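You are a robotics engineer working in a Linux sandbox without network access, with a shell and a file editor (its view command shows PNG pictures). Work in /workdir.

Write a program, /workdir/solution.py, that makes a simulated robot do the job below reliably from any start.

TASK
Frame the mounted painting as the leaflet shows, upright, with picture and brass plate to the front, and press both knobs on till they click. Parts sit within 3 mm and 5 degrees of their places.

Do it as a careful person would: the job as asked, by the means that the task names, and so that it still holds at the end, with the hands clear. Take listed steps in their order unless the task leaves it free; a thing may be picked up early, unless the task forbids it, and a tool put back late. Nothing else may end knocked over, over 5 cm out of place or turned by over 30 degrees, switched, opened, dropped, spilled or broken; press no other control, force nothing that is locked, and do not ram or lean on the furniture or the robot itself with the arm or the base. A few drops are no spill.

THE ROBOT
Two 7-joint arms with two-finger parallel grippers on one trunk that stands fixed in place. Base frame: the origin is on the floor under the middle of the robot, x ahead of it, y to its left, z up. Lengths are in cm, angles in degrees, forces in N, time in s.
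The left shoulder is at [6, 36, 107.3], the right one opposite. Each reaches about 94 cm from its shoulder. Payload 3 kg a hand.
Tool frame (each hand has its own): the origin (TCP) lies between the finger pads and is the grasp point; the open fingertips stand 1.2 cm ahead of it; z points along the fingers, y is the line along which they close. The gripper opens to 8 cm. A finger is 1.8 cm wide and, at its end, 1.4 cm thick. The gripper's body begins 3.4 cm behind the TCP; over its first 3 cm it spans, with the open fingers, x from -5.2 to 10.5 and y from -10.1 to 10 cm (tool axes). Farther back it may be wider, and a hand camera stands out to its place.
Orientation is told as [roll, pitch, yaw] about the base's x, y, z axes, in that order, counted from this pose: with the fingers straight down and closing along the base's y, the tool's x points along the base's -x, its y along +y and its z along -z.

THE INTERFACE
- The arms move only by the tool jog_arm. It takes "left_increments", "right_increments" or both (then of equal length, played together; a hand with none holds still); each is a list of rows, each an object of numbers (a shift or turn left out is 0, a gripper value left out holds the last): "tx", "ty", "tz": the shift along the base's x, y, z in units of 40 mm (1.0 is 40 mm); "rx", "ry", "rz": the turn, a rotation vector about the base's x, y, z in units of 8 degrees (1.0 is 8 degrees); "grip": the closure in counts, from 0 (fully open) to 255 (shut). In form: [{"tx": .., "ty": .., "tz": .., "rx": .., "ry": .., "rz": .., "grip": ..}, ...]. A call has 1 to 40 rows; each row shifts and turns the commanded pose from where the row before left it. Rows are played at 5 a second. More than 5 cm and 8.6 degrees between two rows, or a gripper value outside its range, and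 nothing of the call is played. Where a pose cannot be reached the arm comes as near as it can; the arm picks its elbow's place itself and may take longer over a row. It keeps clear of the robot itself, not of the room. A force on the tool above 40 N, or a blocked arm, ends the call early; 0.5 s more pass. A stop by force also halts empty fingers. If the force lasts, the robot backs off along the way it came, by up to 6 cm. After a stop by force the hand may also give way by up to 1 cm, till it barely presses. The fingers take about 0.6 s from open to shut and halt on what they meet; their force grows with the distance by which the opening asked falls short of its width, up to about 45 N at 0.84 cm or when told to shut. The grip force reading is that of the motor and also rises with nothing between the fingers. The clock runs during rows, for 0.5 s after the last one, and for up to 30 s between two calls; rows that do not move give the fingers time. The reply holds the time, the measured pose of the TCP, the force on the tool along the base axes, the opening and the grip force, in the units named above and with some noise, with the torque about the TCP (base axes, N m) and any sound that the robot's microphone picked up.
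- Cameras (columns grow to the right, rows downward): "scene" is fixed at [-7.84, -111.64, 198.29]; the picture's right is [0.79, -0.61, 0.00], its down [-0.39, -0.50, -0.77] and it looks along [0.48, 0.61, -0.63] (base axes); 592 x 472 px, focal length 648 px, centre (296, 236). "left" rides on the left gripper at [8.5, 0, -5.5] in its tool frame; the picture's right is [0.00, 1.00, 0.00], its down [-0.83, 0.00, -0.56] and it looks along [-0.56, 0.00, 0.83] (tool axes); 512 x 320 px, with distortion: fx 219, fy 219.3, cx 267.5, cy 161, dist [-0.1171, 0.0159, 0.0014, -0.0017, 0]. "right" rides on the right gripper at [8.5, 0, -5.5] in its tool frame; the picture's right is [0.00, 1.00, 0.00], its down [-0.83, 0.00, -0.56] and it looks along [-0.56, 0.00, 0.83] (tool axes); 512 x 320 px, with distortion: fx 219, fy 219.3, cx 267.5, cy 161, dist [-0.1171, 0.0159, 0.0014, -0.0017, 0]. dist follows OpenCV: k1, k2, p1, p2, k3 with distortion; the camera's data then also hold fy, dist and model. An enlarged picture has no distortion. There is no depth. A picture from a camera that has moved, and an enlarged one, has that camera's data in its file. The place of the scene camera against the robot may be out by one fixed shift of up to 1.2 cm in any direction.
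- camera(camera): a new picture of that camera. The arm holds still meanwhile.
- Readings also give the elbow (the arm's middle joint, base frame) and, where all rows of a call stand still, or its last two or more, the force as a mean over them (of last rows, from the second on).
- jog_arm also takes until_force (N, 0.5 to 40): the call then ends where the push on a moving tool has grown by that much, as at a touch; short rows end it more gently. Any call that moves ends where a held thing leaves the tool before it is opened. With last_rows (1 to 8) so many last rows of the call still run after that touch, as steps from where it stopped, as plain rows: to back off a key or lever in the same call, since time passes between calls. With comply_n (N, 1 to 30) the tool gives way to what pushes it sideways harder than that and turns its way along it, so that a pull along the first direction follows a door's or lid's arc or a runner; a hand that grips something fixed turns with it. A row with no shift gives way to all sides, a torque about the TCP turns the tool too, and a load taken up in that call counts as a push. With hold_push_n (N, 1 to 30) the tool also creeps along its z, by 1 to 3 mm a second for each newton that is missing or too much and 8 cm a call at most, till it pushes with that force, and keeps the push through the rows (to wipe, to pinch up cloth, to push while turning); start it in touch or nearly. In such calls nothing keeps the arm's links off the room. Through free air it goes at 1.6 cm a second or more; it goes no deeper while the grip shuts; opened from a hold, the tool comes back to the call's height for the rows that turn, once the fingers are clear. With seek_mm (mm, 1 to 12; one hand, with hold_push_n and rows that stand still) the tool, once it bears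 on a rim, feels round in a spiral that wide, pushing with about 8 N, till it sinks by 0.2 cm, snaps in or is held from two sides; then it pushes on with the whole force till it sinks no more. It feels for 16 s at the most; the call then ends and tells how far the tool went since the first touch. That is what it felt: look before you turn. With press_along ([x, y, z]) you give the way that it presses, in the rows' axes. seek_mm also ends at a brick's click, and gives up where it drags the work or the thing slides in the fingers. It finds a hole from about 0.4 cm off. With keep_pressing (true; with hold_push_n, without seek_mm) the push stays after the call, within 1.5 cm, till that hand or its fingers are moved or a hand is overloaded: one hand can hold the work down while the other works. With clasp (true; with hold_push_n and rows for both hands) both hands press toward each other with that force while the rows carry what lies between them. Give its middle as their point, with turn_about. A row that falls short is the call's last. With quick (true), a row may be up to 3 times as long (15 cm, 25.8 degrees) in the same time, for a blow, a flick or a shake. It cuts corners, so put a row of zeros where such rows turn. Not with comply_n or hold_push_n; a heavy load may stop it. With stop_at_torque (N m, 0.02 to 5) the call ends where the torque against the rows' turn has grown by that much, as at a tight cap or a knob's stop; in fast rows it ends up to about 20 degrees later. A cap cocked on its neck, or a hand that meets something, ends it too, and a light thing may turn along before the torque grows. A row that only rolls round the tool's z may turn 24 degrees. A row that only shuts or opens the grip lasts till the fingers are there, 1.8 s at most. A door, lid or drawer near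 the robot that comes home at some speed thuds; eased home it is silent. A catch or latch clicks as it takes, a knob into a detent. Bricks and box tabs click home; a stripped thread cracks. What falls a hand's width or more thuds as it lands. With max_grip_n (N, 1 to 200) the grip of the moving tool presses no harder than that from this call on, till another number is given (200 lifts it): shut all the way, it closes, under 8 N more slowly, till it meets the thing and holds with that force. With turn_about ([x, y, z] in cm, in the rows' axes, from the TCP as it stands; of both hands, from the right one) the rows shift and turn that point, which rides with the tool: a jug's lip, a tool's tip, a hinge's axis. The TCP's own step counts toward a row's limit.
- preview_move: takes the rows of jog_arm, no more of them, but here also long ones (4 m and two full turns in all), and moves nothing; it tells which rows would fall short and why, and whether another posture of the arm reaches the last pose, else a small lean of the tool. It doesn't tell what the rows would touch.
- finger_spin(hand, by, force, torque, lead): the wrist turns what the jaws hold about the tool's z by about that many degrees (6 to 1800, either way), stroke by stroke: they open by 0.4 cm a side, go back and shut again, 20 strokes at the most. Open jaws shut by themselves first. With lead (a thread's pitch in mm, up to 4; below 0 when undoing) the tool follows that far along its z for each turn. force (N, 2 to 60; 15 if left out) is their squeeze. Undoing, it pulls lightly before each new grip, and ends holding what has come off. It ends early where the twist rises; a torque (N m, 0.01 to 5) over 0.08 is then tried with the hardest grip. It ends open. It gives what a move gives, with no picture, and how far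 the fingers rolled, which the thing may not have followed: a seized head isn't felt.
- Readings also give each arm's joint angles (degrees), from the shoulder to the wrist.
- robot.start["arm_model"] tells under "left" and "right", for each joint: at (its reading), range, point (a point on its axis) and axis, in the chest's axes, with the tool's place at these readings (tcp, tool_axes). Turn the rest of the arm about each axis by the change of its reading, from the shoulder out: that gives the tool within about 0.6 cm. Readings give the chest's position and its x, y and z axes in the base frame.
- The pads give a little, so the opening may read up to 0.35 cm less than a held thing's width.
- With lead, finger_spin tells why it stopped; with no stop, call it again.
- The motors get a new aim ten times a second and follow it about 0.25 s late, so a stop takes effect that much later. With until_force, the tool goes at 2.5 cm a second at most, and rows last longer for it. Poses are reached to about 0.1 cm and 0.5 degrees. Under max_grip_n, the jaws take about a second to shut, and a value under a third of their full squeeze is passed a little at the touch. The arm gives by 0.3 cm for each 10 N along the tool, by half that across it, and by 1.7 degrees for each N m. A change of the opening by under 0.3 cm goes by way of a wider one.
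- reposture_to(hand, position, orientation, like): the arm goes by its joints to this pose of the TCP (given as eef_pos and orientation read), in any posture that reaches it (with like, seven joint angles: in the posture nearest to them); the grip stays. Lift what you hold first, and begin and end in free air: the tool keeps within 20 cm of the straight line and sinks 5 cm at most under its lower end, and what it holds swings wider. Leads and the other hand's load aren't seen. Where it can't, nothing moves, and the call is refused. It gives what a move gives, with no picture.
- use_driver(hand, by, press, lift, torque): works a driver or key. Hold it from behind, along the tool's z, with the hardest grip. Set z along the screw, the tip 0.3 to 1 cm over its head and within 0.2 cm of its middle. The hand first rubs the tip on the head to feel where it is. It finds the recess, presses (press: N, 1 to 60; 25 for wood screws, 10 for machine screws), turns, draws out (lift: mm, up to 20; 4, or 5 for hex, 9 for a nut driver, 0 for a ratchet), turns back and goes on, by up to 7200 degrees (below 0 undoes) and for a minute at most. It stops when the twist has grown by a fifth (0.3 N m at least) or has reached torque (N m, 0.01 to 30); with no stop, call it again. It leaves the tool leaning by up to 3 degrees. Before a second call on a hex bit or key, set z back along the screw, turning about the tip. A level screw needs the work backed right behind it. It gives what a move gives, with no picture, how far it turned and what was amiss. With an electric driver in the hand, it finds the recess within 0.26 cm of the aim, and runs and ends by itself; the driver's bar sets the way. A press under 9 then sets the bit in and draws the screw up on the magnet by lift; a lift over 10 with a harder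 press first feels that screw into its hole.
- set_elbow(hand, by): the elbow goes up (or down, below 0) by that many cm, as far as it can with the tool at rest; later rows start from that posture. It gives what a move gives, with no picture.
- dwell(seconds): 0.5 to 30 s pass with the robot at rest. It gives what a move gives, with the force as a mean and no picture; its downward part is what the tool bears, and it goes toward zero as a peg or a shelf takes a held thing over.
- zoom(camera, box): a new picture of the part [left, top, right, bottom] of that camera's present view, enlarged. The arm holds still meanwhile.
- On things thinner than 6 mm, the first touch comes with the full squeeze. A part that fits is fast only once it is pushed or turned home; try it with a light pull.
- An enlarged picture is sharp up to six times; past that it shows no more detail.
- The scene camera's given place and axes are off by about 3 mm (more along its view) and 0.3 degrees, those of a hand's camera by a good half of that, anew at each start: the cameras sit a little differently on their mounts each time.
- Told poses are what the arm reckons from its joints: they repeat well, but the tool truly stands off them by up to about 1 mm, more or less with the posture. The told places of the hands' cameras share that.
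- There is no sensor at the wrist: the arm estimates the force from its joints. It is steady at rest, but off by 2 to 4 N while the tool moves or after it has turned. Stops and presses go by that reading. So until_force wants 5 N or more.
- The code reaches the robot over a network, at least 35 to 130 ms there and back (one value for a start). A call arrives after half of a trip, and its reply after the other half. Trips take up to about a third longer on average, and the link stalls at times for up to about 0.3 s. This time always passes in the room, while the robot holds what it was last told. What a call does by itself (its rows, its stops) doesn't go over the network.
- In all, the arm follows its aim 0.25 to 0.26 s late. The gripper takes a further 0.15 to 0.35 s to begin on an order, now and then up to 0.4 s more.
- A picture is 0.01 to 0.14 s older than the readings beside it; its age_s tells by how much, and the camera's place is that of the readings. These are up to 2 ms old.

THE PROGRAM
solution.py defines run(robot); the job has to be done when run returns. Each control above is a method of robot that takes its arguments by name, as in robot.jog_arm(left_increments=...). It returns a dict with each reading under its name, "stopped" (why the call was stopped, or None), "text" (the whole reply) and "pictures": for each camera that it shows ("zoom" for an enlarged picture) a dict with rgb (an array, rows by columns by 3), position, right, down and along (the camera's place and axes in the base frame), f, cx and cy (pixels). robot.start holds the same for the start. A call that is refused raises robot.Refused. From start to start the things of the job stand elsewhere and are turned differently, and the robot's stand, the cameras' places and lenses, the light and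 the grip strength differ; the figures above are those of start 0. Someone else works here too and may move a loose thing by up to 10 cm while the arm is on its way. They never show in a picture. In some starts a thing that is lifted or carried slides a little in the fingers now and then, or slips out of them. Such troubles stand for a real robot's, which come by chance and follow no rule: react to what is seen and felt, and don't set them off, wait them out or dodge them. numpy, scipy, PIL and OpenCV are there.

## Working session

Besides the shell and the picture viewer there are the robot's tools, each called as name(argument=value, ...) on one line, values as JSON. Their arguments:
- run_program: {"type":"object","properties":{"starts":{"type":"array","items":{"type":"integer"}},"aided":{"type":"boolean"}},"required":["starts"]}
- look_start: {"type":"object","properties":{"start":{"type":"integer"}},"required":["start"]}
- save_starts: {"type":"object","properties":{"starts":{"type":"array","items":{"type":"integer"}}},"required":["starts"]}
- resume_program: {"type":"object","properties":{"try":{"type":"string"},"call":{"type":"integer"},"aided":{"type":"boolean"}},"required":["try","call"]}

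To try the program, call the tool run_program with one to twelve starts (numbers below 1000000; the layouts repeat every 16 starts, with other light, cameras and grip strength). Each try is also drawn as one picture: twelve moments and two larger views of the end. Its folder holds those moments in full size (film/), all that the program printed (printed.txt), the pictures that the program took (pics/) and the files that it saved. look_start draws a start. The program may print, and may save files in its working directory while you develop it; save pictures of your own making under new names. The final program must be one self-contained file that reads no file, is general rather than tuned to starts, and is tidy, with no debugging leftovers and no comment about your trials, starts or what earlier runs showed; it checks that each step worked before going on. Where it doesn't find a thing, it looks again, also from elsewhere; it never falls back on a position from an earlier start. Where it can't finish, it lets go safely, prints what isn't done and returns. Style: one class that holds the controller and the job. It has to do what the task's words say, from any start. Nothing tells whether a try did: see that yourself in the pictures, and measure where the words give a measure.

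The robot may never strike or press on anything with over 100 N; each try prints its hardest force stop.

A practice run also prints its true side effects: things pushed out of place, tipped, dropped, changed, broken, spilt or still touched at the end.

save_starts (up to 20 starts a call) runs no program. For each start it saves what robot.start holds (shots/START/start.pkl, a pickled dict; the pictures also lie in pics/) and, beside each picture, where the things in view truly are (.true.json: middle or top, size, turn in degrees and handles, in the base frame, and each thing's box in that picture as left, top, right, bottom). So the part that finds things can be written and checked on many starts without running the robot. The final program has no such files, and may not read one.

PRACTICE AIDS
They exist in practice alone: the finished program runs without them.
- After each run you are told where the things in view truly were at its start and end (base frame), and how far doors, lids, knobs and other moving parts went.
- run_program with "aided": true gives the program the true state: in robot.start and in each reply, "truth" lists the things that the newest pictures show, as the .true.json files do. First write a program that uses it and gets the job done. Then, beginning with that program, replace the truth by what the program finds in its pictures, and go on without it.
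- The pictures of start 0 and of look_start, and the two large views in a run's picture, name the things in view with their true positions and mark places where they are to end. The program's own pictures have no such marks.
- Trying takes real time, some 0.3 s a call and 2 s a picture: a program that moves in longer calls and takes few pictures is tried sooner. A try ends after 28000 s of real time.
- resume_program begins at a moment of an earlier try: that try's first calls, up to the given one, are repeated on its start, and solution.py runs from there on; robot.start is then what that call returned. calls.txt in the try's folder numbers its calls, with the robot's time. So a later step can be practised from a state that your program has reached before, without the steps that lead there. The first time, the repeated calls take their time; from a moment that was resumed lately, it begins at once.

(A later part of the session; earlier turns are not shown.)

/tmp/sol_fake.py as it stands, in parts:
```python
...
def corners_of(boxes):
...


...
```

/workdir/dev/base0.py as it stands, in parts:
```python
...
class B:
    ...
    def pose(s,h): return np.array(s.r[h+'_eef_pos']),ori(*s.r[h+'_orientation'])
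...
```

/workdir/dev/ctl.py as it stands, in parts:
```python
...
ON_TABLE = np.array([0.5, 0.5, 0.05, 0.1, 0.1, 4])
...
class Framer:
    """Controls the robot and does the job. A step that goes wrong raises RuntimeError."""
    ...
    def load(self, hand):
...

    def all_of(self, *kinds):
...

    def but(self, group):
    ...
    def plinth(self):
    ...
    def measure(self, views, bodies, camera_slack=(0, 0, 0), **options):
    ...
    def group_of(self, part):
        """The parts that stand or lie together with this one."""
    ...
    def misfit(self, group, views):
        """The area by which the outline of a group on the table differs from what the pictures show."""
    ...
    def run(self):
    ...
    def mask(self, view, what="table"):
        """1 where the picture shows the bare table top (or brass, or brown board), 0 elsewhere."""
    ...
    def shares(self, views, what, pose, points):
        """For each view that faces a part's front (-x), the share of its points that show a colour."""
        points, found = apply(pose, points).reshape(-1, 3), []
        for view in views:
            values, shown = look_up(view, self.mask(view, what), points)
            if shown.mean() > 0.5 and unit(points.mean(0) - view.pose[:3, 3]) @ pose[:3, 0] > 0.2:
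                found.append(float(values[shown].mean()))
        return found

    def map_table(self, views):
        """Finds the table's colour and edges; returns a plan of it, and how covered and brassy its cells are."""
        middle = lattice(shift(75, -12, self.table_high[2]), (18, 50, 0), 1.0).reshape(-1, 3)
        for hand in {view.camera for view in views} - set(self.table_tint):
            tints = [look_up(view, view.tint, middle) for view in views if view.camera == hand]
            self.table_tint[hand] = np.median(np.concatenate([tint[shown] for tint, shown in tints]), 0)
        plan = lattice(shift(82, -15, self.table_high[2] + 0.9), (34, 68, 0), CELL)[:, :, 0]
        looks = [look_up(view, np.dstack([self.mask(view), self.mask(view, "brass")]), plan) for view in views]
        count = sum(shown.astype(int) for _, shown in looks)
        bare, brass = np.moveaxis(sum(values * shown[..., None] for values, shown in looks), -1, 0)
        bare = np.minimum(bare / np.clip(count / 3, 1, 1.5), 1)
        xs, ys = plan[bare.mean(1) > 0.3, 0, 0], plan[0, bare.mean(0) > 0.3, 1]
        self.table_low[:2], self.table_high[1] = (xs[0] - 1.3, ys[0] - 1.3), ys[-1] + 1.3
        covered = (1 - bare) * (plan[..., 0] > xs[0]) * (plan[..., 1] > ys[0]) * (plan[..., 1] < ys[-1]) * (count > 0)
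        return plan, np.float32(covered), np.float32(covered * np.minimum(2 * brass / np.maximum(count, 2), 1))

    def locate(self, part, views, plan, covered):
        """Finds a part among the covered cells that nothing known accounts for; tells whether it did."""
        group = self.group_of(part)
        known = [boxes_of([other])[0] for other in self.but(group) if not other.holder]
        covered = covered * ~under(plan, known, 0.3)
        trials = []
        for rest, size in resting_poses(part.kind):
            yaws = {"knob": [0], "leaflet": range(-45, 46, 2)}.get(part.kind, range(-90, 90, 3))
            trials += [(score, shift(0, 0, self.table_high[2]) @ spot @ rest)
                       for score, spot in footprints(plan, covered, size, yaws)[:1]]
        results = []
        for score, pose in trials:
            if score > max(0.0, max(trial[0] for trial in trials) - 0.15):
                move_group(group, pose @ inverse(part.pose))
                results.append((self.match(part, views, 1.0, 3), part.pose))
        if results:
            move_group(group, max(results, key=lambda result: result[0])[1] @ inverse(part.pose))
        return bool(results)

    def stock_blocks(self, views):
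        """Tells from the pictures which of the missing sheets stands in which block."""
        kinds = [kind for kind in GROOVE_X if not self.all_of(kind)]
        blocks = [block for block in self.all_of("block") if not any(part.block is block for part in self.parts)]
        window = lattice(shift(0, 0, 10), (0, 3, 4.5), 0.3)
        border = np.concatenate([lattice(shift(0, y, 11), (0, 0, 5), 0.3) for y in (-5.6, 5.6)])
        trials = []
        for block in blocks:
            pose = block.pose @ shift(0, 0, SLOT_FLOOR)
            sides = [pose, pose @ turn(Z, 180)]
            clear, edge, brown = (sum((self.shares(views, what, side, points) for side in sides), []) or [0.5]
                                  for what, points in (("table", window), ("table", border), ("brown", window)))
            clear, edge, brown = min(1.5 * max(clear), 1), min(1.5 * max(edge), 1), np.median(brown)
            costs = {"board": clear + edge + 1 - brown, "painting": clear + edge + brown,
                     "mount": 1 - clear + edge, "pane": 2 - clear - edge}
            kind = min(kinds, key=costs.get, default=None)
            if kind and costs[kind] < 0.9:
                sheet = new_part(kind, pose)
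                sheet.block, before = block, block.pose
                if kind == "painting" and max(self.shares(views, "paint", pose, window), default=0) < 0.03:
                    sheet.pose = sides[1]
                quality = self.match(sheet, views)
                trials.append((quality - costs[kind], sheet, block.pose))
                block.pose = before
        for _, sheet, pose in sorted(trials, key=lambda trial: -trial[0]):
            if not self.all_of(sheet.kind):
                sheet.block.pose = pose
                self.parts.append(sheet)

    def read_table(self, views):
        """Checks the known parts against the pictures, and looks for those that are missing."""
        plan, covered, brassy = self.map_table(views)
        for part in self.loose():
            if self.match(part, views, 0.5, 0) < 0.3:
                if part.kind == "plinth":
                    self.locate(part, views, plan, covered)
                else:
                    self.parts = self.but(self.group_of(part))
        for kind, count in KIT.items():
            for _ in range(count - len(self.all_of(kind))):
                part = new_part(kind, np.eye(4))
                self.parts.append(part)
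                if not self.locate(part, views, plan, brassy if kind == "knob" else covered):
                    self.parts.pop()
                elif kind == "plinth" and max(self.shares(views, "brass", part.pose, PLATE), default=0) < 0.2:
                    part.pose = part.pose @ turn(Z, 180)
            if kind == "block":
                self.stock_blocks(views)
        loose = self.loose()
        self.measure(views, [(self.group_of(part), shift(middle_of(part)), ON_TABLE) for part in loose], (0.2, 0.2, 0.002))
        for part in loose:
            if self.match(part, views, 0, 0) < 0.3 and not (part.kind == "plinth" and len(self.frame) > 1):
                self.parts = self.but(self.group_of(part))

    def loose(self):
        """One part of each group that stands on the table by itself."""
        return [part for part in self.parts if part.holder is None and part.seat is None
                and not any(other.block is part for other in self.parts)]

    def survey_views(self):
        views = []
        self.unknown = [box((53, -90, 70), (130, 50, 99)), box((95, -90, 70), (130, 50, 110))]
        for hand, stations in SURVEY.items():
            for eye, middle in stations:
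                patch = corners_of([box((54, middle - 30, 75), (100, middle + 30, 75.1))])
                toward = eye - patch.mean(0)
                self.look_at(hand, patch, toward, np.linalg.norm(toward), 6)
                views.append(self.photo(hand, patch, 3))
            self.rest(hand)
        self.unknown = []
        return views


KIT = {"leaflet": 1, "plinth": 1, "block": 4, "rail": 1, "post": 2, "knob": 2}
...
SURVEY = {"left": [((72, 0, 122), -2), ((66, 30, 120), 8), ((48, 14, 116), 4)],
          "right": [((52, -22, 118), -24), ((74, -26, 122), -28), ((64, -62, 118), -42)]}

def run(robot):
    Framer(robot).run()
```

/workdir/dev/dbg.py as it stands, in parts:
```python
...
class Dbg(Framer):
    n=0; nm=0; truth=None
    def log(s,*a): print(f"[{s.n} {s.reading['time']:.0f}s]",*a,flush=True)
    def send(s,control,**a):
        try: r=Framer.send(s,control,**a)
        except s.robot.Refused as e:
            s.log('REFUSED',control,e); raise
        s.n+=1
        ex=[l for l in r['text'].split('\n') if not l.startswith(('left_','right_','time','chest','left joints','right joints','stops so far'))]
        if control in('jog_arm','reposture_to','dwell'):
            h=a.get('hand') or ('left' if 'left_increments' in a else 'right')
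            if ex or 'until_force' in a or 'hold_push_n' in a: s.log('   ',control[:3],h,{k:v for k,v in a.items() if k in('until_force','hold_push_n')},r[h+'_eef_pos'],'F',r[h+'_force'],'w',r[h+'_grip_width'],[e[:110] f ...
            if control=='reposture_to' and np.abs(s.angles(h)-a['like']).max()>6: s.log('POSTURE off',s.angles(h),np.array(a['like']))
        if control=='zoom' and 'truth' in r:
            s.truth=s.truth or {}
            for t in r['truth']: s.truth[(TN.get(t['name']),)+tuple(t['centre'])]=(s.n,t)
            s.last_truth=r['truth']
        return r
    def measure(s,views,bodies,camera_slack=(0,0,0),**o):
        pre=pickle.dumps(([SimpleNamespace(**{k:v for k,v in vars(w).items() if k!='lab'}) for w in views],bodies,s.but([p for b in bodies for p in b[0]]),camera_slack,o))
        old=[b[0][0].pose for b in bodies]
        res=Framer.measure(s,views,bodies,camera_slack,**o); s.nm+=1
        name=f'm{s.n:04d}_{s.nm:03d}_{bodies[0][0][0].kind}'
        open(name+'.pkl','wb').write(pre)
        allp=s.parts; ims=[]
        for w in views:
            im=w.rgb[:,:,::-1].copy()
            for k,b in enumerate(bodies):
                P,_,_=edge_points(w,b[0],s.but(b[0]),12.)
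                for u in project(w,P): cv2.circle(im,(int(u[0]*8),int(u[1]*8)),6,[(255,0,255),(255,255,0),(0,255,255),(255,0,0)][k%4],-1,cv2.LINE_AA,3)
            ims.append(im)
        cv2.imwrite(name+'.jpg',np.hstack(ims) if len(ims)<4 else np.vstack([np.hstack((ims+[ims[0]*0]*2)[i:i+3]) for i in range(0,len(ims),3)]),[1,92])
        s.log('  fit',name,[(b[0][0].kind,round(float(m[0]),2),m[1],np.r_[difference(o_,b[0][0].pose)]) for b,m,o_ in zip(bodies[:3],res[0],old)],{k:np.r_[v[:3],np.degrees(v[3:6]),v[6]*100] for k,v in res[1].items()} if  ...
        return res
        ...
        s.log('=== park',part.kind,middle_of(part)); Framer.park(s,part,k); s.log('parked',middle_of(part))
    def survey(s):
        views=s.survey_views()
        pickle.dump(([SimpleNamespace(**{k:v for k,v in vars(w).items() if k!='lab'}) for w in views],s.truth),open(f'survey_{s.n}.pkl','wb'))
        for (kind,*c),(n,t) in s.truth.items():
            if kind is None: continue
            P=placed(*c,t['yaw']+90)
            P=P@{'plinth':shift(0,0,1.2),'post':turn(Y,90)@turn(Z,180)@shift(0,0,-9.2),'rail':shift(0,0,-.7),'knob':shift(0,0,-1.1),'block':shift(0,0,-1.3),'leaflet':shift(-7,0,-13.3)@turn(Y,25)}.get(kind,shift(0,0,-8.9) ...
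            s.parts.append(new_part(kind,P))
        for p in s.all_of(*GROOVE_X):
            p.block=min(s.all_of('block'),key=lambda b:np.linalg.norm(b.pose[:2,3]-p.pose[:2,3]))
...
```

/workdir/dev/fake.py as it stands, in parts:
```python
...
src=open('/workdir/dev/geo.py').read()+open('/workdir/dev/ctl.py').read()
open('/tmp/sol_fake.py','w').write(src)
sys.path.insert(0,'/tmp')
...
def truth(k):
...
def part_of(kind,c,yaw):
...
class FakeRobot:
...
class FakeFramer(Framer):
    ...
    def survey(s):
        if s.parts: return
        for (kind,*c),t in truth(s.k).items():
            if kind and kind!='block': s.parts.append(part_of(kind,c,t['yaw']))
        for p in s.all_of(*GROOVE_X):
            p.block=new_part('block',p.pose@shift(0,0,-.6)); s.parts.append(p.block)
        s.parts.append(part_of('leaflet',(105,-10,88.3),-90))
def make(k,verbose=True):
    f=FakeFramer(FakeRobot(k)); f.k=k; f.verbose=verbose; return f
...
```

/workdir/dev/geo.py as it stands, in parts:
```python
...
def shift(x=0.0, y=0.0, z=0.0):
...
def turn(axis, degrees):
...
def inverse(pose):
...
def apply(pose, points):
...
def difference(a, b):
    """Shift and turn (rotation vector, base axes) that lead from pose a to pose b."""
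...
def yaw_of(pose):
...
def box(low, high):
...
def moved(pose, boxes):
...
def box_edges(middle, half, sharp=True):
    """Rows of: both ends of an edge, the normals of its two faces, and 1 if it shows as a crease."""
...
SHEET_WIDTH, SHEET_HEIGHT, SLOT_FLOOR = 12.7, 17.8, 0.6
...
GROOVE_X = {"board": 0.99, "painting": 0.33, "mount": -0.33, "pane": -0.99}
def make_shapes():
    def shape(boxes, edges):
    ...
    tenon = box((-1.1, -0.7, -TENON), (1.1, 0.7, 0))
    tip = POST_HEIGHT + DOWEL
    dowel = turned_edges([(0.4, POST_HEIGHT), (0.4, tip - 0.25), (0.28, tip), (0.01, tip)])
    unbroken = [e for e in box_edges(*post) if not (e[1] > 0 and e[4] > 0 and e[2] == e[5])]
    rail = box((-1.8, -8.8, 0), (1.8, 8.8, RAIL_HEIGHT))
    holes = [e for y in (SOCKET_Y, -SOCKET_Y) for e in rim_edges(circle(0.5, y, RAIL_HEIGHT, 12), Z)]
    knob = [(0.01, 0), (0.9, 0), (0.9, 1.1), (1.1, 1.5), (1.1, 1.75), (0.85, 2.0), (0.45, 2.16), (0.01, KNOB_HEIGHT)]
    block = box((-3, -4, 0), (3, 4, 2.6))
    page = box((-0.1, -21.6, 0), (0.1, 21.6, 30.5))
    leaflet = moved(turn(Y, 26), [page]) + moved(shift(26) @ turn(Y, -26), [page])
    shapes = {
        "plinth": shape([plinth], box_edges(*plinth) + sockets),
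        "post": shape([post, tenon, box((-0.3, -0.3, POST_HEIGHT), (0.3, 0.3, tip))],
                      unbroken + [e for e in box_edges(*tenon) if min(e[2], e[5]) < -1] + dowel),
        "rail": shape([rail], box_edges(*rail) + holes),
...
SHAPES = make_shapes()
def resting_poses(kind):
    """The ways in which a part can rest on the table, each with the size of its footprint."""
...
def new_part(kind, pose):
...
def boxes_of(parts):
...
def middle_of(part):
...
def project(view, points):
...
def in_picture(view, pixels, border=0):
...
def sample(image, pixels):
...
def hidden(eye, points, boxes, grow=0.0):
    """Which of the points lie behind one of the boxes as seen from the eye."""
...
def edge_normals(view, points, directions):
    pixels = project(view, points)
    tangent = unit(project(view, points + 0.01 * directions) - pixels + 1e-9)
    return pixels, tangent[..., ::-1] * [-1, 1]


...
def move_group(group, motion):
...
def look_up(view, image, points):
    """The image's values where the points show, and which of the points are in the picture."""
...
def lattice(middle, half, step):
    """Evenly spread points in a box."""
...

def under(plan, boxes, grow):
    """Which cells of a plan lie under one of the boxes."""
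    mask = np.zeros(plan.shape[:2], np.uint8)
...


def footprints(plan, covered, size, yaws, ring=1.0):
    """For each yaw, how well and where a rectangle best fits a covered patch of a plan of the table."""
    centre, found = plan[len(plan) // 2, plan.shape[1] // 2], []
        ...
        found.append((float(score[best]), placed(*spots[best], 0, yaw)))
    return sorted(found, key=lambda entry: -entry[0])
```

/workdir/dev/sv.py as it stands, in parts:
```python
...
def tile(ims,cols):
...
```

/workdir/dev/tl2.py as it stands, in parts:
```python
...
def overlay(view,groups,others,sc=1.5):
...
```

```bash
cd /workdir/dev; cat > /tmp/d2.py <<'E'
import sys; sys.path.insert(0,'/workdir/dev')
from see2 import *
window = lattice(shift(0, 0, 10), (0, 3, 4.5), 0.3)
border = np.concatenate([lattice(shift(0, y, 11), (0, 0, 5), 0.3) for y in (-5.6, 5.6)])
for k in (0,1,3,5,7,10,11,13):
    views,T=load(k); f=Framer(FakeRobot(k)); plan,cov,br=f.map_table(views)
    for key,(n,t) in T.items():
        if key[0] in ('painting','mount'):
            p=part_of(key[0],t['centre'],t['yaw'])
            tint=[np.median((look_up(v,v.tint-f.table_tint[v.camera],apply(p.pose,window).reshape(-1,3)))[0],0) for v in views]
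            print(k,key[0],*[np.array(f.shares(views,w,p.pose,P)) for w,P in(('table',window),('table',border),('brown',window),('paint',window))])
        if key[0]=='knob' and k==11:
            print('knob',[look_up(v,v.tint-f.table_tint[v.camera],np.array([t['centre']]))[0][0] for v in views])
E
python3 /tmp/d2.py
```

```text
0 mount [0.394 0.967 0.504] [0.    0.    0.049] [0.    0.    0.208] [0. 0. 0.]
0 painting [0.058 0.148 0.    0.14 ] [0.008 0.    0.    0.   ] [0.007 0.14  0.113 0.131] [0.    0.185 0.061 0.113]
1 mount [0.821 0.832] [0.] [0.035 0.121] [0. 0.]
1 painting [0.101 0.106 0.154 0.163 0.141 0.135] [0.    0.002 0.    0.    0.    0.   ] [0.143 0.077 0.114 0.125 0.12  0.042] [0.171 0.034 0.197 0.193 0.172 0.055]
3 mount [0.734 0.91  0.651] [0.    0.009] [0.07  0.006 0.267] [0. 0. 0.]
3 painting [0.153 0.149 0.113 0.106] [0.001 0.    0.    0.   ] [0.109 0.146 0.145 0.086] [0.093 0.219 0.175 0.048]
5 mount [0.456 0.916] [0. 0.] [0. 0.] [0. 0.]
5 painting [0.145 0.158 0.06  0.14 ] [0.04 0.   0.   0.05] [0.054 0.132 0.132 0.111] [0.022 0.208 0.14  0.084]
7 mount [0.583 0.856] [0. 0.] [0.    0.002] [0. 0.]
7 painting [0.111 0.15  0.174 0.159] [0.035 0.029 0.12  0.   ] [0.036 0.115 0.089 0.139] [0.007 0.128 0.073 0.185]
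10 mount [0.774 0.88 ] [0.] [0.058 0.   ] [0. 0.]
10 painting [0.141 0.138 0.122 0.13 ] [0.079 0.    0.    0.083] [0.063 0.138 0.123 0.094] [0.035 0.206 0.145 0.069]
11 mount [0.524 0.919] [0. 0.] [0. 0.] [0. 0.]
11 painting [0.072 0.117 0.088] [0.    0.008 0.   ] [0.111 0.084 0.136] [0.109 0.034 0.141]
knob [array([-0.219,  0.068], dtype=float32), array([-0.232,  0.136], dtype=float32), array([-0.204,  0.077], dtype=float32), array([-0.187,  0.058], dtype=float32), array([-0.252,  0.25 ], dtype=float32), array([-0.199,  0.101], dtype=float32)]
knob [array([-0.215,  0.062], dtype=float32), array([-0.231,  0.114], dtype=float32), array([-0.202,  0.066], dtype=float32), array([-0.215,  0.137], dtype=float32), array([-0.219,  0.17 ], dtype=float32), array([-0.221,  0.175], dtype=float32)]
13 mount [0.538 0.796] [0. 0.] [0.   0.01] [0. 0.]
13 painting [0.078 0.087 0.134 0.054] [0.001 0.    0.    0.   ] [0.111 0.149 0.135 0.108] [0.046 0.17  0.149 0.049]
```

```bash
cd /workdir/dev; python3 - <<'E'
s=open('ctl.py').read()
s=s.replace('''        known = [boxes_of([other])[0] for other in self.but(group) if not other.holder]
        covered = covered * ~under(plan, known, 0.3)
''','''        known, cells = boxes_of([other for other in self.but(group) if other.kind != "pane"]), covered > 0.1
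        witnesses = sum(look_up(view, view.tint, plan[cells])[1] & ~hidden(view.pose[:3, 3], plan[cells], known, 0.3)
                        for view in views)
        covered = covered.copy()
        covered[cells] *= witnesses >= 2
''')
s=s.replace('''"""Finds the table's colour and edges; returns a plan of it, and how covered and brassy its cells are."""''','''"""Finds the table's colour and edges; returns a plan of it and how covered its cells are."""''')
s=s.replace('''        looks = [look_up(view, np.dstack([self.mask(view), self.mask(view, "brass")]), plan) for view in views]
        count = sum(shown.astype(int) for _, shown in looks)
        bare, brass = np.moveaxis(sum(values * shown[..., None] for values, shown in looks), -1, 0)
        bare = np.minimum(bare / np.clip(count / 3, 1, 1.5), 1)
''','''        looks = [look_up(view, self.mask(view), plan) for view in views]
        count = sum(shown.astype(int) for _, shown in looks)
        bare = np.minimum(sum(values * shown for values, shown in looks) / np.clip(count / 3, 1, 1.5), 1)
''')
s=s.replace('''        return plan, np.float32(covered), np.float32(covered * np.minimum(2 * brass / np.maximum(count, 2), 1))''','''        return plan, np.float32(covered)''')
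s=s.replace("plan, covered, brassy = self.map_table(views)","plan, covered = self.map_table(views)")
s=s.replace('brassy if kind == "knob" else covered','covered')
open('ctl.py','w').write(s)
s=open('geo.py').read()
a=s.index("def under("); b=s.index("def footprints(")
s=s[:a]+s[b:]
s=s.replace('''    pixels = project(view, points)
    values = sample(image, pixels if pixels.ndim > 2 else pixels[None]).reshape(pixels.shape[:-1] + image.shape[2:])
    return values, in_picture(view, pixels) & ((points - view.pose[:3, 3]) @ view.pose[:3, 2] > 1)
''','''    pixels = project(view, points)
    column, row = (np.clip(pixels[..., k].round(), 0, image.shape[1 - k] - 1).astype(int) for k in (0, 1))
    return image[row, column], in_picture(view, pixels) & ((points - view.pose[:3, 3]) @ view.pose[:3, 2] > 1)
''')
open('geo.py','w').write(s)
E
cat > /tmp/d2.py <<'E'
import sys; sys.path.insert(0,'/workdir/dev')
from see2 import *
class D(Framer):
    def match(s,p,*a):
        q=Framer.match(s,p,*a)
        if p.kind in GROOVE_X or p.kind=='block': print('  ',p.kind,round(q,2),middle_of(p),round(yaw_of(p.pose)),round(s.misfit(s.group_of(p),a[0]),2))
        return q
for k in (0,1):
    views,T=load(k); f=D(FakeRobot(k)); f.read_table(views); print()
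E
python3 /tmp/d2.py
```

```text
   block 0.78 [ 69.057 -47.577  76.313] -13 0.48
   block 0.48 [74.442 18.633 76.317] 5 1.28
   block 0.06 [89.406 10.346 76.269] -12 4.57
   block 0.02 [ 84.376 -40.079  76.292] 2 7.91
   pane 0.76 [ 68.919 -47.559  84.524] -13 0.26
   mount 0.8 [74.573 18.548 84.618] 4 0.0
   board 0.73 [89.587 10.379 84.491] -11 0.02
   painting 0.1 [ 84.45  -40.191  84.648] 1 3.63
   mount 1.0 [74.591 18.615 84.644] 5 0.0
   pane 0.97 [ 68.579 -47.66   84.489] -13 0.1
   board 0.97 [89.715 10.389 84.483] -11 0.0
   painting 0.95 [ 84.366 -40.243  84.557] 0 0.06

   block 0.95 [ 76.473 -55.171  76.233] -3 0.02
   block 0.28 [71.872 16.772 76.198] 26 2.15
   block 0.17 [86.813  9.995 76.212] -7 2.58
   block 0.13 [ 91.432 -26.405  76.193] -9 3.34
   pane 0.95 [ 76.377 -55.147  84.415] -3 0.02
   mount 0.84 [71.89  16.749 84.401] 26 0.0
   board 0.81 [86.743  9.997 84.412] -7 0.31
   painting 0.88 [ 91.475 -26.4    84.425] -9 0.05
   pane 0.96 [ 76.372 -55.157  84.572] -3 0.03
   mount 1.0 [71.906 16.785 84.513] 25 0.0
   board 1.0 [86.77   9.995 84.489] -7 0.0
   painting 1.0 [ 91.49  -26.396  84.597] -9 0.0
```

```bash
cd /workdir/dev; export OMP_NUM_THREADS=1 OPENBLAS_NUM_THREADS=1; (python3 see2.py 0 1 2 3 4 5 6 7 > /tmp/f1.txt &  sleep 1; python3 see2.py 8 9 10 11 12 13 14 15 > /tmp/f2.txt; wait); cat /tmp/f1.txt /tmp/f2.txt
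```

```text
0 15 14s leaf 0.89 plin 0.99 moun 1.00 pane 0.97 boar 0.97 pain 0.96 rail 0.99 post 0.96 post 0.99 knob 0.97 knob 0.97 | leaf (array([ 99., -18.]), -7)
1 15 15s leaf 0.91 plin 0.98 pane 0.97 moun 1.00 boar 1.00 pain 1.00 rail 1.00 post 1.00 post 0.99 knob 0.95 knob 0.99 | leaf (array([101.,  -7.]), -6)
2 15 15s leaf 0.89 plin 1.00 pane 0.97 moun 0.99 boar 0.95 pain 0.97 rail 1.00 post 1.00 post 0.96 knob 0.95 knob 0.99 | leaf (array([ 97., -13.]), -10)
3 15 15s leaf 0.80 plin 1.00 moun 1.00 boar 0.99 pane 0.95 pain 0.97 rail 0.99 post 1.00 post 0.99 knob 0.97 knob 0.97 | leaf (array([ 95., -17.]), 4)
4 15 14s leaf 0.84 plin 0.99 moun 0.98 pane 0.98 boar 0.97 pain 0.96 rail 1.00 post 0.98 post 0.99 knob 0.64 ![31.1  6.7 -0.   0. ] knob 0.65 ![31.   6.7 -0.   0. ] | leaf (array([ 96., -27.]), 12)
5 15 13s leaf 0.93 plin 0.99 moun 0.98 pane 0.98 boar 0.97 pain 0.98 rail 0.97 post 0.99 post 0.99 knob 0.92 knob 0.98 | leaf (array([99., -3.]), -11)
6 15 13s leaf 0.91 plin 0.99 moun 0.99 pane 0.99 boar 0.97 pain 0.99 rail 0.97 post 1.00 post 0.99 knob 0.98 knob 0.96 | leaf (array([98., -4.]), -3)
7 14 14s leaf 0.80 plin 1.00 bloc 0.65 ![26.8 11.5 -0.2 25.5] pane 0.98 moun 0.96 boar 0.96 rail 0.96 post 0.99 post 0.98 knob 0.98 knob 0.98 | leaf (array([101., -11.]), 4)
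8 15 14s leaf 0.77 plin 0.99 pane 0.96 boar 0.98 moun 0.98 pain 0.96 rail 0.99 post 1.00 post 0.99 knob 0.98 knob 0.35 ![33.8  2.1  0.   0. ] | leaf (array([ 94., -26.]), 1)
9 15 15s leaf 0.88 plin 1.00 moun 0.91 boar 0.95 pane 0.94 pain 1.00 rail 0.97 post 0.99 post 0.95 knob 0.95 knob 0.94 | leaf (array([98., -8.]), 4)
10 15 15s leaf 0.84 plin 0.99 moun 0.96 pane 0.99 boar 0.95 pain 0.97 rail 0.96 post 0.99 post 0.94 knob 0.92 knob 0.99 | leaf (array([ 96., -25.]), -5)
11 15 14s leaf 0.88 plin 0.98 moun 0.97 pane 0.96 pain 0.98 boar 0.93 rail 0.99 post 0.98 post 1.00 knob 0.95 knob 0.97 | leaf (array([ 98., -16.]), 11)
12 15 15s leaf 0.96 plin 0.98 pane 0.98 boar 0.99 moun 0.95 pain 0.99 rail 0.99 post 0.99 post 1.00 knob 0.96 knob 0.97 | leaf (array([ 97., -19.]), -15)
13 15 14s leaf 0.80 plin 0.99 pane 0.97 moun 0.96 boar 0.96 pain 0.97 rail 1.00 post 0.98 post 0.99 knob 0.95 knob 0.99 | leaf (array([ 98., -18.]), -6)
14 14 14s leaf 0.88 plin 0.99 pane 0.96 moun 0.97 pain 0.99 boar 0.98 rail 0.99 post 0.99 post 1.00 knob 0.97 | leaf (array([101.,  -9.]), 8)
15 15 14s leaf 0.85 plin 0.99 moun 0.96 ![-0.5  0.1  0.4  1.3] boar 0.99 pane 0.99 pain 0.99 rail 1.00 ![-0.4 -0.1  0.3  0. ] post 0.99 ![-0.4  0.1  0.3  0.3] post 0.98 knob 0.99 knob 0.94 | leaf (array([ 98., -21.]), -2)
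```

```bash
cd /workdir/dev; cat > /tmp/d2.py <<'E'
import sys; sys.path.insert(0,'/workdir/dev')
from see2 import *
class D(Framer):
    def match(s,p,*a):
        q=Framer.match(s,p,*a)
        if p.kind in ('painting','knob') or p.kind=='block': print('  ',p.kind,round(q,2),middle_of(p),round(yaw_of(p.pose)),round(s.misfit(s.group_of(p),a[0]),2))
        return q
ims=[]
for k in (7,14):
    views,T=load(k); f=D(FakeRobot(k)); f.read_table(views); print()
    ims+=[overlay(views[j],[[p] for p in f.parts],[],1) for j in (1,4)]
    ims.append((f.map_table(views)[1][::-1,::-1][:,20:532]*255).astype(np.uint8))
cv2.imwrite('/tmp/a.png',tile(ims,3))
E
python3 /tmp/d2.py
```

```text
   block 0.86 [ 66.075 -50.644  76.249] -2 0.29
   block 0.55 [72.311 15.267 75.988] -34 0.99
   block 0.43 [ 92.972 -38.987  76.125] 22 1.4
   block 0.02 [85.027  7.13  76.033] 12 7.59
   knob 0.73 [ 70.795 -21.165  76.025] -3 0.0
   knob 0.73 [ 71.152 -10.904  76.072] -3 0.0
   block 0.64 [ 92.954 -38.709  76.131] 23 0.95
   knob 0.97 [ 70.804 -21.348  76.031] -3 0.0
   knob 0.99 [ 71.164 -11.113  75.952] -1 0.0

   block 0.88 [ 70.212 -43.247  76.266] 30 0.01
   block 0.21 [70.077 11.489 76.156] 22 2.63
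   block 0.02 [83.19   7.042 76.173] 24 9.37
   block 0.21 [ 94.296 -40.879  76.261] 7 2.43
   painting 0.87 [ 94.287 -40.895  84.536] 6 0.06
   knob 0.86 [ 66.115 -10.629  76.162] -2 0.0
   knob 0.07 [111.324  13.977  76.106] -3 2.84
   painting 0.98 [ 94.433 -40.943  84.452] 6 0.0
   knob 0.97 [ 66.238 -10.651  76.122] 0 0.0
   knob 0.05 [111.636  13.67   76.109] -3 3.18
```

View /tmp/a.png

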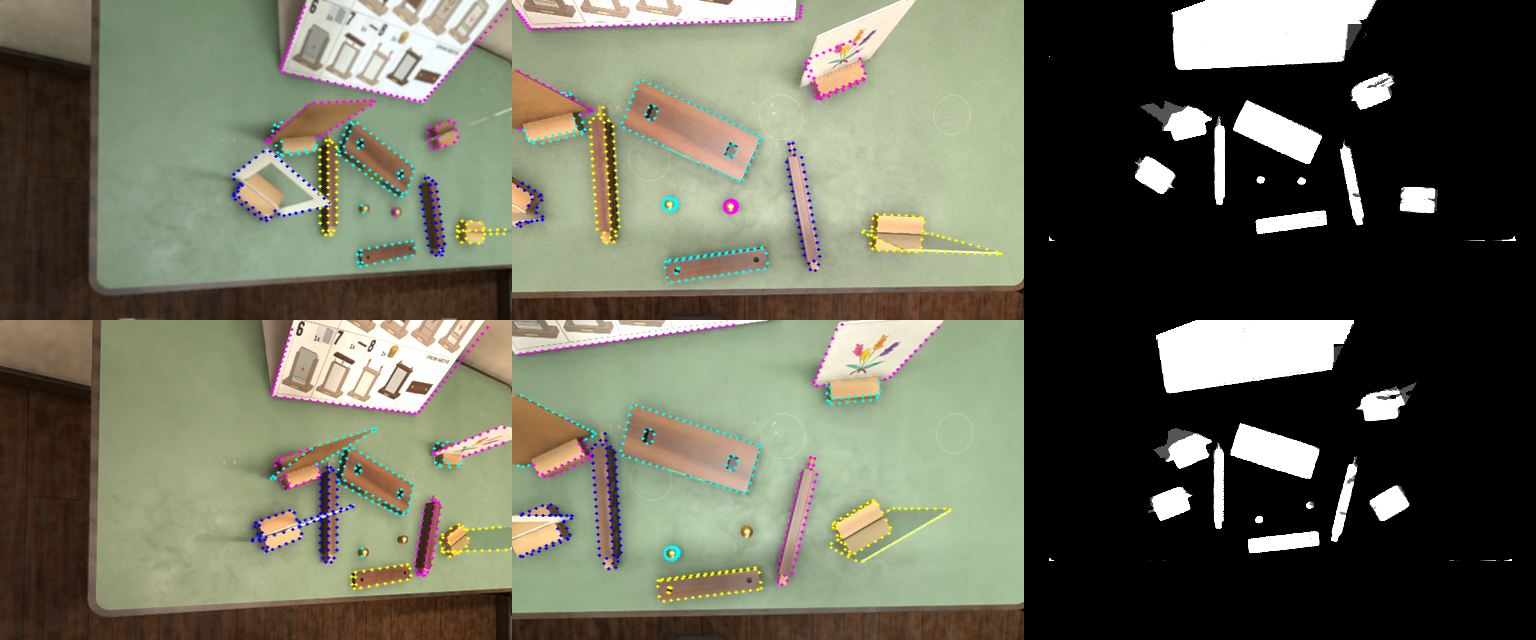

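```bash
cd /workdir/dev; python3 - <<'E'
s=open('ctl.py').read()
a=s.index("        trials = []\n        for rest, size in resting_poses"); b=s.index("    def loose(self):")
s=s[:a]+'''        yaws = {"knob": [0], "leaflet": range(-45, 46, 2)}.get(part.kind, range(-90, 90, 3))
        results = []
        for _ in range(6 if part.kind == "knob" else 1):
            trials = [(*footprint(plan, covered, size, yaws), rest) for rest, size in resting_poses(part.kind)]
            best, spot, _ = max(trials, key=lambda trial: trial[0])
            covered *= np.linalg.norm(plan[..., :2] - spot[:2, 3], axis=-1) > 2.5
            for score, spot, rest in trials:
                if score > max(-0.7, best - 0.15):
                    move_group(group, shift(0, 0, self.table_high[2]) @ spot @ rest @ inverse(part.pose))
                    results.append((self.match(part, views, 1.0, 3), part.pose))
        if results:
            move_group(group, max(results, key=lambda result: result[0])[1] @ inverse(part.pose))
        return bool(results)

    def name_sheet(self, pose, views):
        """How unlike each of the four sheets the one at this pose looks."""
        def both_sides(what, points):
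            return self.shares(views, what, pose, points) + self.shares(views, what, pose @ turn(Z, 180), points) or [0.5]

        clear, edge = (min(1.5 * max(both_sides("table", points)), 1) for points in (WINDOW, BORDER))
        brown = np.median(both_sides("brown", WINDOW))
        return {"board": clear + edge + 1 - brown, "painting": clear + edge + brown,
                "mount": 1 - clear + edge, "pane": 2 - clear - edge}

    def stock_blocks(self, views):
        """Tells from the pictures which of the missing sheets stands in which block."""
        trials = []
        for block in [part for part in self.loose() if part.kind == "block"]:
            if any(not self.all_of(kind) for kind in GROOVE_X):
                sheet = new_part("pane", block.pose @ shift(0, 0, SLOT_FLOOR))
                sheet.block = block
                self.match(sheet, views, 0.75, 4.5)
                if self.measure(views, [([sheet], shift(middle_of(sheet)), ON_TABLE)])[0][0][0] > 0.5:
                    trials += [(cost, kind, sheet) for kind, cost in self.name_sheet(sheet.pose, views).items()]
        for cost, kind, sheet in sorted(trials, key=lambda trial: trial[0]):
            if cost < 1.0 and not self.all_of(kind) and not any(part is sheet for part in self.parts):
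                sheet.kind = kind
                self.parts.append(sheet)
                if kind == "painting" and max(self.shares(views, "paint", sheet.pose, WINDOW), default=1) < 0.03:
                    sheet.pose = sheet.pose @ turn(Z, 180)

    def read_table(self, views):
        """Checks the known parts against the pictures, and looks for those that are missing."""
        plan, covered = self.map_table(views)
        for part in self.loose():
            if self.match(part, views, 0.5, 0) < 0.3:
                if part.kind == "plinth":
                    self.locate(part, views, plan, covered)
                else:
                    self.parts = self.but(self.group_of(part))
        for kind, count in KIT.items():
            if kind == "knob":
                self.measure(views, [(self.group_of(part), shift(middle_of(part)), ON_TABLE) for part in self.loose()],
                             (0.2, 0.2, 0.002))
            for _ in range(count - len(self.all_of(kind))):
                part = new_part(kind, np.eye(4))
                self.parts.append(part)
                if not self.locate(part, views, plan, covered):
                    self.parts.pop()
                elif kind == "plinth" and max(self.shares(views, "brass", part.pose, PLATE), default=0) < 0.2:
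                    part.pose = part.pose @ turn(Z, 180)
            if kind == "block":
                self.stock_blocks(views)
        for part in self.loose():
            if self.match(part, views, 0, 0) < 0.55 and not (part.kind == "plinth" and len(self.frame) > 1):
                self.parts = self.but(self.group_of(part))

'''+s[b:]
s=s.replace('''PLATE = ''','''WINDOW = lattice(shift(0, 0, 10), (0, 3, 4.5), 0.3)
BORDER = np.concatenate([lattice(shift(0, y, 11), (0, 0, 5), 0.3) for y in (-5.6, 5.6)])
PLATE = ''')
s=s.replace("@ pose[:3, 0] > 0.2:","@ pose[:3, 0] > 0.25:")
open('ctl.py','w').write(s)
s=open('geo.py').read()
s=s.replace('''def footprints(plan, covered, size, yaws, ring=1.0):
    """For each yaw, how well and where a rectangle best fits a covered patch of a plan of the table."""''','''def footprint(plan, covered, size, yaws, ring=1.0):
    """How well, and where, a rectangle best fits a covered patch of a plan of the table."""''')
s=s.replace("    return sorted(found, key=lambda entry: -entry[0])","    return max(found, key=lambda entry: entry[0])")
open('geo.py','w').write(s)
E
export OMP_NUM_THREADS=1 OPENBLAS_NUM_THREADS=1; (python3 see2.py 0 1 2 3 4 5 6 7 > /tmp/f1.txt &  sleep 1; python3 see2.py 8 9 10 11 12 13 14 15 > /tmp/f2.txt; wait); cat /tmp/f1.txt /tmp/f2.txt
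python3 - <<'E'
from see2 import *
for k in (2,6,9):
    views,T=load(k); f=Framer(FakeRobot(k)); f.map_table(views); f.parts=pickle.load(open(f'lay{k}.pkl','rb'))
    print([round(max(f.shares(views,'brass',f.plinth.pose,PLATE)),2)],f.shares(views,'paint',f.all_of('painting')[0].pose,WINDOW))
    L=f.all_of('leaflet')[0]; P0=L.pose; res=[]
    for hw in (21,21.3,21.6,21.9,22.2):
        page=moved(turn(Y,26),[box((-.1,-hw,0),(.1,hw,30.5))]); SHAPES['leaflet'].edges=np.array(box_edges(*page[0],sharp=False)); SHAPES['leaflet'].boxes=page
        for dx in (-.5,0,.5):
            L.pose=P0@shift(dx); m=f.measure(views,[([L],L.pose,np.array([.5,.5,.2,.1,2,2]))],reaches=(3,2.5,2.5))[0][0]; res.append((round(m[0],2),hw,(inverse(P0)@L.pose)[:3,3].round(1),difference(P0,L.pose)[1].round(1)))
    print(sorted(res,key=lambda r:-r[0])[:3])
E
```

```text
0 15 15s leaf 0.90 plin 0.99 pane 0.98 moun 0.99 boar 0.96 pain 0.95 rail 0.99 post 0.96 post 0.98 knob 0.98 knob 0.95 | leaf (array([ 99., -18.]), -7)
1 15 15s leaf 0.91 plin 0.98 pane 0.97 moun 0.99 boar 1.00 pain 1.00 rail 1.00 post 1.00 post 0.99 knob 0.99 knob 0.95 | leaf (array([101.,  -7.]), -6)
2 15 18s leaf 0.88 plin 1.00 pane 0.96 moun 0.99 boar 0.96 pain 0.97 rail 1.00 post 1.00 post 0.96 knob 0.97 knob 0.94 | leaf (array([ 97., -13.]), -10)
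3 15 19s leaf 0.80 plin 1.00 pane 0.93 moun 1.00 boar 0.99 pain 0.97 rail 0.99 post 1.00 post 0.99 knob 0.97 knob 0.98 | leaf (array([ 95., -17.]), 4)
4 15 20s leaf 0.84 plin 0.99 boar 0.97 pane 0.99 pain 0.94 moun 0.98 rail 1.00 post 0.97 post 0.99 knob 0.99 knob 0.95 | leaf (array([ 96., -27.]), 12)
5 15 18s leaf 0.93 plin 0.99 pane 0.97 moun 0.98 boar 0.97 pain 0.98 rail 0.97 post 0.99 post 0.99 knob 0.98 knob 0.92 | leaf (array([99., -3.]), -11)
6 15 19s leaf 0.90 plin 0.99 pane 0.99 moun 0.98 boar 0.97 pain 0.99 rail 0.97 post 1.00 post 0.99 knob 0.98 knob 0.96 | leaf (array([98., -4.]), -3)
7 14 19s leaf 0.80 plin 1.00 bloc 0.61 ![26.8 11.5 -0.2 25.5] pane 0.97 boar 0.96 moun 0.97 rail 0.96 post 0.99 post 0.98 knob 0.99 knob 0.99 | leaf (array([100., -11.]), 4)
8 15 15s leaf 0.80 plin 0.99 moun 0.98 pane 0.97 boar 0.98 pain 0.98 rail 1.00 post 1.00 post 0.99 knob 0.99 knob 0.97 | leaf (array([ 94., -26.]), 1)
9 15 15s leaf 0.87 plin 1.00 pane 0.92 moun 0.92 boar 0.94 pain 0.94 rail 0.97 post 0.99 post 0.96 knob 0.95 knob 0.94 | leaf (array([98., -8.]), 4)
10 15 18s leaf 0.84 plin 0.99 moun 0.96 pane 0.99 boar 0.96 pain 0.96 rail 0.96 post 0.99 post 0.94 knob 0.97 knob 0.93 | leaf (array([ 96., -25.]), -5)
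11 15 19s leaf 0.89 plin 0.98 pane 0.97 moun 0.97 boar 0.94 pain 0.98 rail 0.99 post 0.98 post 1.00 knob 0.93 knob 0.94 | leaf (array([ 98., -16.]), 11)
12 15 19s leaf 0.96 plin 0.98 pane 0.98 boar 0.99 moun 0.95 pain 0.98 rail 1.00 post 0.99 post 0.99 knob 0.97 knob 0.93 | leaf (array([ 97., -19.]), -15)
13 15 20s leaf 0.78 plin 0.99 pane 0.97 moun 0.97 boar 0.97 pain 0.96 rail 1.00 post 0.98 post 0.99 knob 0.98 knob 0.95 | leaf (array([ 98., -18.]), -6)
14 15 19s leaf 0.88 plin 0.99 pane 0.96 moun 0.98 boar 0.98 pain 0.99 rail 0.98 post 0.99 post 1.00 knob 0.95 knob 0.94 | leaf (array([101.,  -9.]), 8)
15 15 19s leaf 0.86 plin 0.99 pane 0.95 ![-0.3 -0.   0.4  0.1] boar 1.00 moun 0.97 ![-0.5  0.1  0.3  1.2] pain 0.99 ![-0.2 -0.2  0.4  1. ] rail 1.00 ![-0.4 -0.1  0.3  0. ] post 0.98 ![-0.4  0.1  0.3  0.3] post 0.99 knob 0.99 knob 0.94 | leaf (array([ 97., -21.]), -2)
[1.0] [0.12288786470890045, 0.190476194024086]
[(np.float64(1.0), 21, array([-0.3, -0.4,  0.2]), array([ 0.5,  3.4, -0.2])), (np.float64(1.0), 21, array([-0.3, -0.4,  0.2]), array([ 0.5,  3.4, -0.2])), (np.float64(1.0), 21, array([-0.3, -0.4,  0.2]), array([ 0.5,  3.3, -0.2]))]
[1.0] [0.27272728085517883, 0.15975423157215118, 0.21812595427036285, 0.2432432472705841, 0.20602218806743622]
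[(np.float64(0.87), 21, array([-0.2, -0.3,  0.3]), array([0.2, 4. , 0. ])), (np.float64(0.86), 21, array([-0.2, -0.3,  0.3]), array([0.2, 4. , 0.1])), (np.float64(0.79), 21.3, array([ 0.2, -0.1, -0. ]), array([ 0.1,  4.3, -1.1]))]
[0.59] [0.0428336076438427, 0.19354838132858276, 0.12135176360607147]
[(np.float64(0.91), 21, array([-0.3, -0.6,  0.7]), array([-0.2,  3.6, -0.2])), (np.float64(0.86), 21.3, array([-0.2, -0.2,  0.6]), array([-0.4,  3.6, -0.5])), (np.float64(0.86), 21.3, array([-0.2, -0.2,  0.6]), array([-0.3,  3.6, -0.5]))]
```

```bash
cd /workdir/dev; sed -i 's/page = box((-0.1, -21.6, 0), (0.1, 21.6, 30.5))/page = box((-0.1, -21, 0), (0.1, 21, 30.5))/; s/leaflet = moved(turn(Y, 26), \[page\]) + moved(shift(26) @ turn(Y, -26), \[page\])/leaflet = moved(turn(Y, 30), [page]) + moved(shift(22) @ turn(Y, -14), [page])/' geo.py; cat > /tmp/d2.py <<'E'
import sys; sys.path.insert(0,'/workdir/dev')
from see2 import *
class D(Framer):
    def name_sheet(s,pose,views):
        c=Framer.name_sheet(s,pose,views); print(pose[:3,3],{k:round(float(v),2) for k,v in c.items()},[np.array(s.shares(views,'table',pose,P)) for P in (WINDOW,BORDER)]); return c
    def measure(s,v,b,*a,**k):
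        r=Framer.measure(s,v,b,*a,**k)
        if len(b)==1 and b[0][0][0].kind=='pane': print('  ',len(b[0][0]),r[0],b[0][0][0].pose[:3,3])
        return r
views,T=load(7); f=D(FakeRobot(7)); f.read_table(views)
cv2.imwrite('/tmp/a.png',tile([overlay(v,[[p] for p in f.parts],[],1) for v in views],3))
E
python3 /tmp/d2.py
```

```text
   2 [(np.float64(0.9055793991416309), 233)] [ 66.017 -50.641  75.531]
   1 [(np.float64(0.9304347826086956), 115)] [ 65.983 -50.684  75.453]
[ 65.983 -50.684  75.453] {'board': 3.0, 'painting': 2.0, 'mount': 1.0, 'pane': 0.0} [array([0.777]), array([0.83])]
   2 [(np.float64(0.7809187279151943), 283)] [72.354 15.264 75.198]
   1 [(np.float64(0.8604651162790697), 129)] [72.355 15.223 75.458]
[72.355 15.223 75.458] {'board': 2.01, 'painting': 1.01, 'mount': 0.01, 'pane': 0.99} [array([0.577, 0.845]), array([0., 0.])]
   2 [(np.float64(0.7717391304347826), 276)] [ 93.004 -38.985  75.385]
   1 [(np.float64(0.7520661157024794), 121)] [ 93.019 -38.938  75.423]
[ 93.019 -38.938  75.423] {'board': 1.93, 'painting': 1.12, 'mount': 1.47, 'pane': 0.98} [array([0.14 , 0.178, 0.183, 0.178]), array([0.024, 0.   , 0.498, 0.   ])]
   2 [(np.float64(0.7228915662650602), 332)] [85.105  7.184 75.259]
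   1 [(np.float64(0.925), 160)] [85.116  7.188 75.253]
[85.116  7.188 75.253] {'board': 0.0, 'painting': 1.0, 'mount': 1.0, 'pane': 2.0} [array([0., 0., 0., 0., 0., 0.]), array([0., 0., 0., 0., 0.])]
   2 [(np.float64(0.9696969696969697), 231)] [ 66.1   -50.37   75.411]
```

```bash
cd /workdir/dev; python3 - <<'E'
s=open('ctl.py').read()
s=s.replace('''        clear, edge = (min(1.5 * max(both_sides("table", points)), 1) for points in (WINDOW, BORDER))''','''        clear, edge = (min(0.7 * np.percentile(both_sides("table", points), [50, 100]).sum(), 1) for points in (WINDOW, BORDER))''')
s=s.replace('''    def survey_views(self):
        views = []
        self.unknown = [box((53, -90, 70), (130, 50, 99)), box((95, -90, 70), (130, 50, 110))]
        for hand, stations in SURVEY.items():
            for eye, middle in stations:
                patch = corners_of([box((54, middle - 30, 75), (100, middle + 30, 75.1))])
                toward = eye - patch.mean(0)
''','''    def survey(self):
        """Looks over the whole table from several sides, and again from elsewhere if something is missing."""
        for spread in (0, 6, 9):
            self.read_table(self.survey_views(spread))
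            if len(self.parts) == sum(KIT.values()) + len(GROOVE_X):
                break

    def survey_views(self, spread=0):
        views = []
        self.unknown = [box((53, -90, 70), (130, 50, 99)), box((95, -90, 70), (130, 50, 110))]
        for hand, stations in SURVEY.items():
            for eye, middle in stations:
                patch = corners_of([box((54, middle - 30, 75), (100, middle + 30, 75.1))])
                toward = eye - patch.mean(0) + self.random.uniform(-spread, spread, 3) * [1, 2, 0]
''')
open('ctl.py','w').write(s)
s=open('fake.py').read()
a=s.index("        for (kind,*c),t in truth(s.k).items():"); b=s.index("def make(")
s=s[:a]+'''        s.parts=pickle.load(open(f'/workdir/dev/lay{s.k}.pkl','rb')); s.table_low[:2]=54.3,-76.5
'''+s[b:]
s=s.replace("open('/tmp/sol_fake.py','w').write(src)","import os\nif not os.path.exists('/tmp/sol_fake.py') or open('/tmp/sol_fake.py').read()!=src: open('/tmp/sol_fake.py','w').write(src)")
open('fake.py','w').write(s)
s=open('dbg.py').read()
a=s.index("    def survey(s):"); b=s.index("def run(robot):")
s=s[:a]+'''    def read_table(s,views):
        pickle.dump(([SimpleNamespace(**{k:v for k,v in vars(w).items() if k not in('lab','tint')}) for w in views],s.parts,s.table_tint),open(f'survey_{s.n}.pkl','wb'))
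        s.quiet=True; Framer.read_table(s,views); s.quiet=False
        s.log('SURVEY',len(s.parts),[(p.kind,middle_of(p).round(1).tolist()) for p in s.loose()])
    def match(s,part,views,*a):
        q=Framer.match(s,part,views,*a)
        if not s.quiet: s.log('  match',part.kind,round(q,2),'misfit',round(s.misfit(s.group_of(part),views),2))
        return q
'''+s[b:]
s=s.replace("n=0; nm=0; truth=None","n=0; nm=0; truth=None; quiet=False")
s=s.replace("    def measure(s,views,bodies,camera_slack=(0,0,0),**o):\n","    def measure(s,views,bodies,camera_slack=(0,0,0),**o):\n        if s.quiet: return Framer.measure(s,views,bodies,camera_slack,**o)\n")
s=s.replace("if k!='lab'","if k not in('lab','tint')")
s=s.replace(".max()>6: s.log('POSTURE",".max()>12: s.log('POSTURE")
open('dbg.py','w').write(s)
E
export OMP_NUM_THREADS=1 OPENBLAS_NUM_THREADS=1; (python3 see2.py 0 1 2 3 4 5 6 7 > /tmp/f1.txt &  sleep 1; python3 see2.py 8 9 10 11 12 13 14 15 > /tmp/f2.txt; wait); cat /tmp/f1.txt /tmp/f2.txt | cut -c1-30;  (python3 fake.py 0 1 2 3 4 5 6 7 > /tmp/f1.txt &  python3 fake.py 8 9 10 11 12 13 14 15 > /tmp/f2.txt; wait); cat /tmp/f1.txt /tmp/f2.txt
```

```text
0 15 18s leaf 1.00 plin 0.99 p
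1 15 19s leaf 1.00 plin 0.98 p
2 15 20s leaf 1.00 plin 1.00 p
3 15 19s leaf 1.00 plin 1.00 p
4 13 20s leaf 0.96 plin 0.99 b
5 15 19s leaf 1.00 plin 0.99 p
6 15 19s leaf 1.00 plin 1.00 p
7 15 19s leaf 1.00 plin 1.00 p
8 15 18s leaf 1.00 plin 0.99 p
9 15 20s leaf 0.95 plin 1.00 p
10 15 19s leaf 1.00 plin 0.99 
11 15 20s leaf 1.00 plin 0.98 
12 15 19s leaf 1.00 plin 0.98 
13 15 19s leaf 0.86 plin 0.98 
14 15 19s leaf 1.00 plin 0.99 
15 15 19s leaf 1.00 plin 0.99 
0 FAIL no hand can get at the board ['install', 'fetch', 'pick'] 13 s
1 OK 348 calls 78 pics 24 s
2 FAIL no hand can get at the post ['install', 'fetch', 'pick'] 7 s
3 FAIL no hand can get at the post ['install', 'fetch', 'pick'] 10 s
4 OK 322 calls 70 pics 25 s
5 FAIL no hand can get at the board ['install', 'fetch', 'pick'] 12 s
6 FAIL no hand can get at the painting ['install', 'fetch', 'pick'] 17 s
7 FAIL no hand can get at the rail ['place_plinth', 'park', 'pick'] 0 s
8 FAIL no hand can get at the board ['install', 'fetch', 'pick'] 13 s
9 FAIL no hand can get at the knob ['install', 'fetch', 'pick'] 18 s
10 FAIL no hand can get at the rail ['place_plinth', 'park', 'pick'] 0 s
11 FAIL no hand can get at the rail ['place_plinth', 'park', 'pick'] 0 s
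12 FAIL no hand can get at the board ['install', 'fetch', 'pick'] 13 s
13 FAIL no hand can get at the rail ['place_plinth', 'park', 'pick'] 0 s
14 FAIL no hand can get at the painting ['install', 'fetch', 'pick'] 12 s
15 OK 336 calls 76 pics 21 s
```

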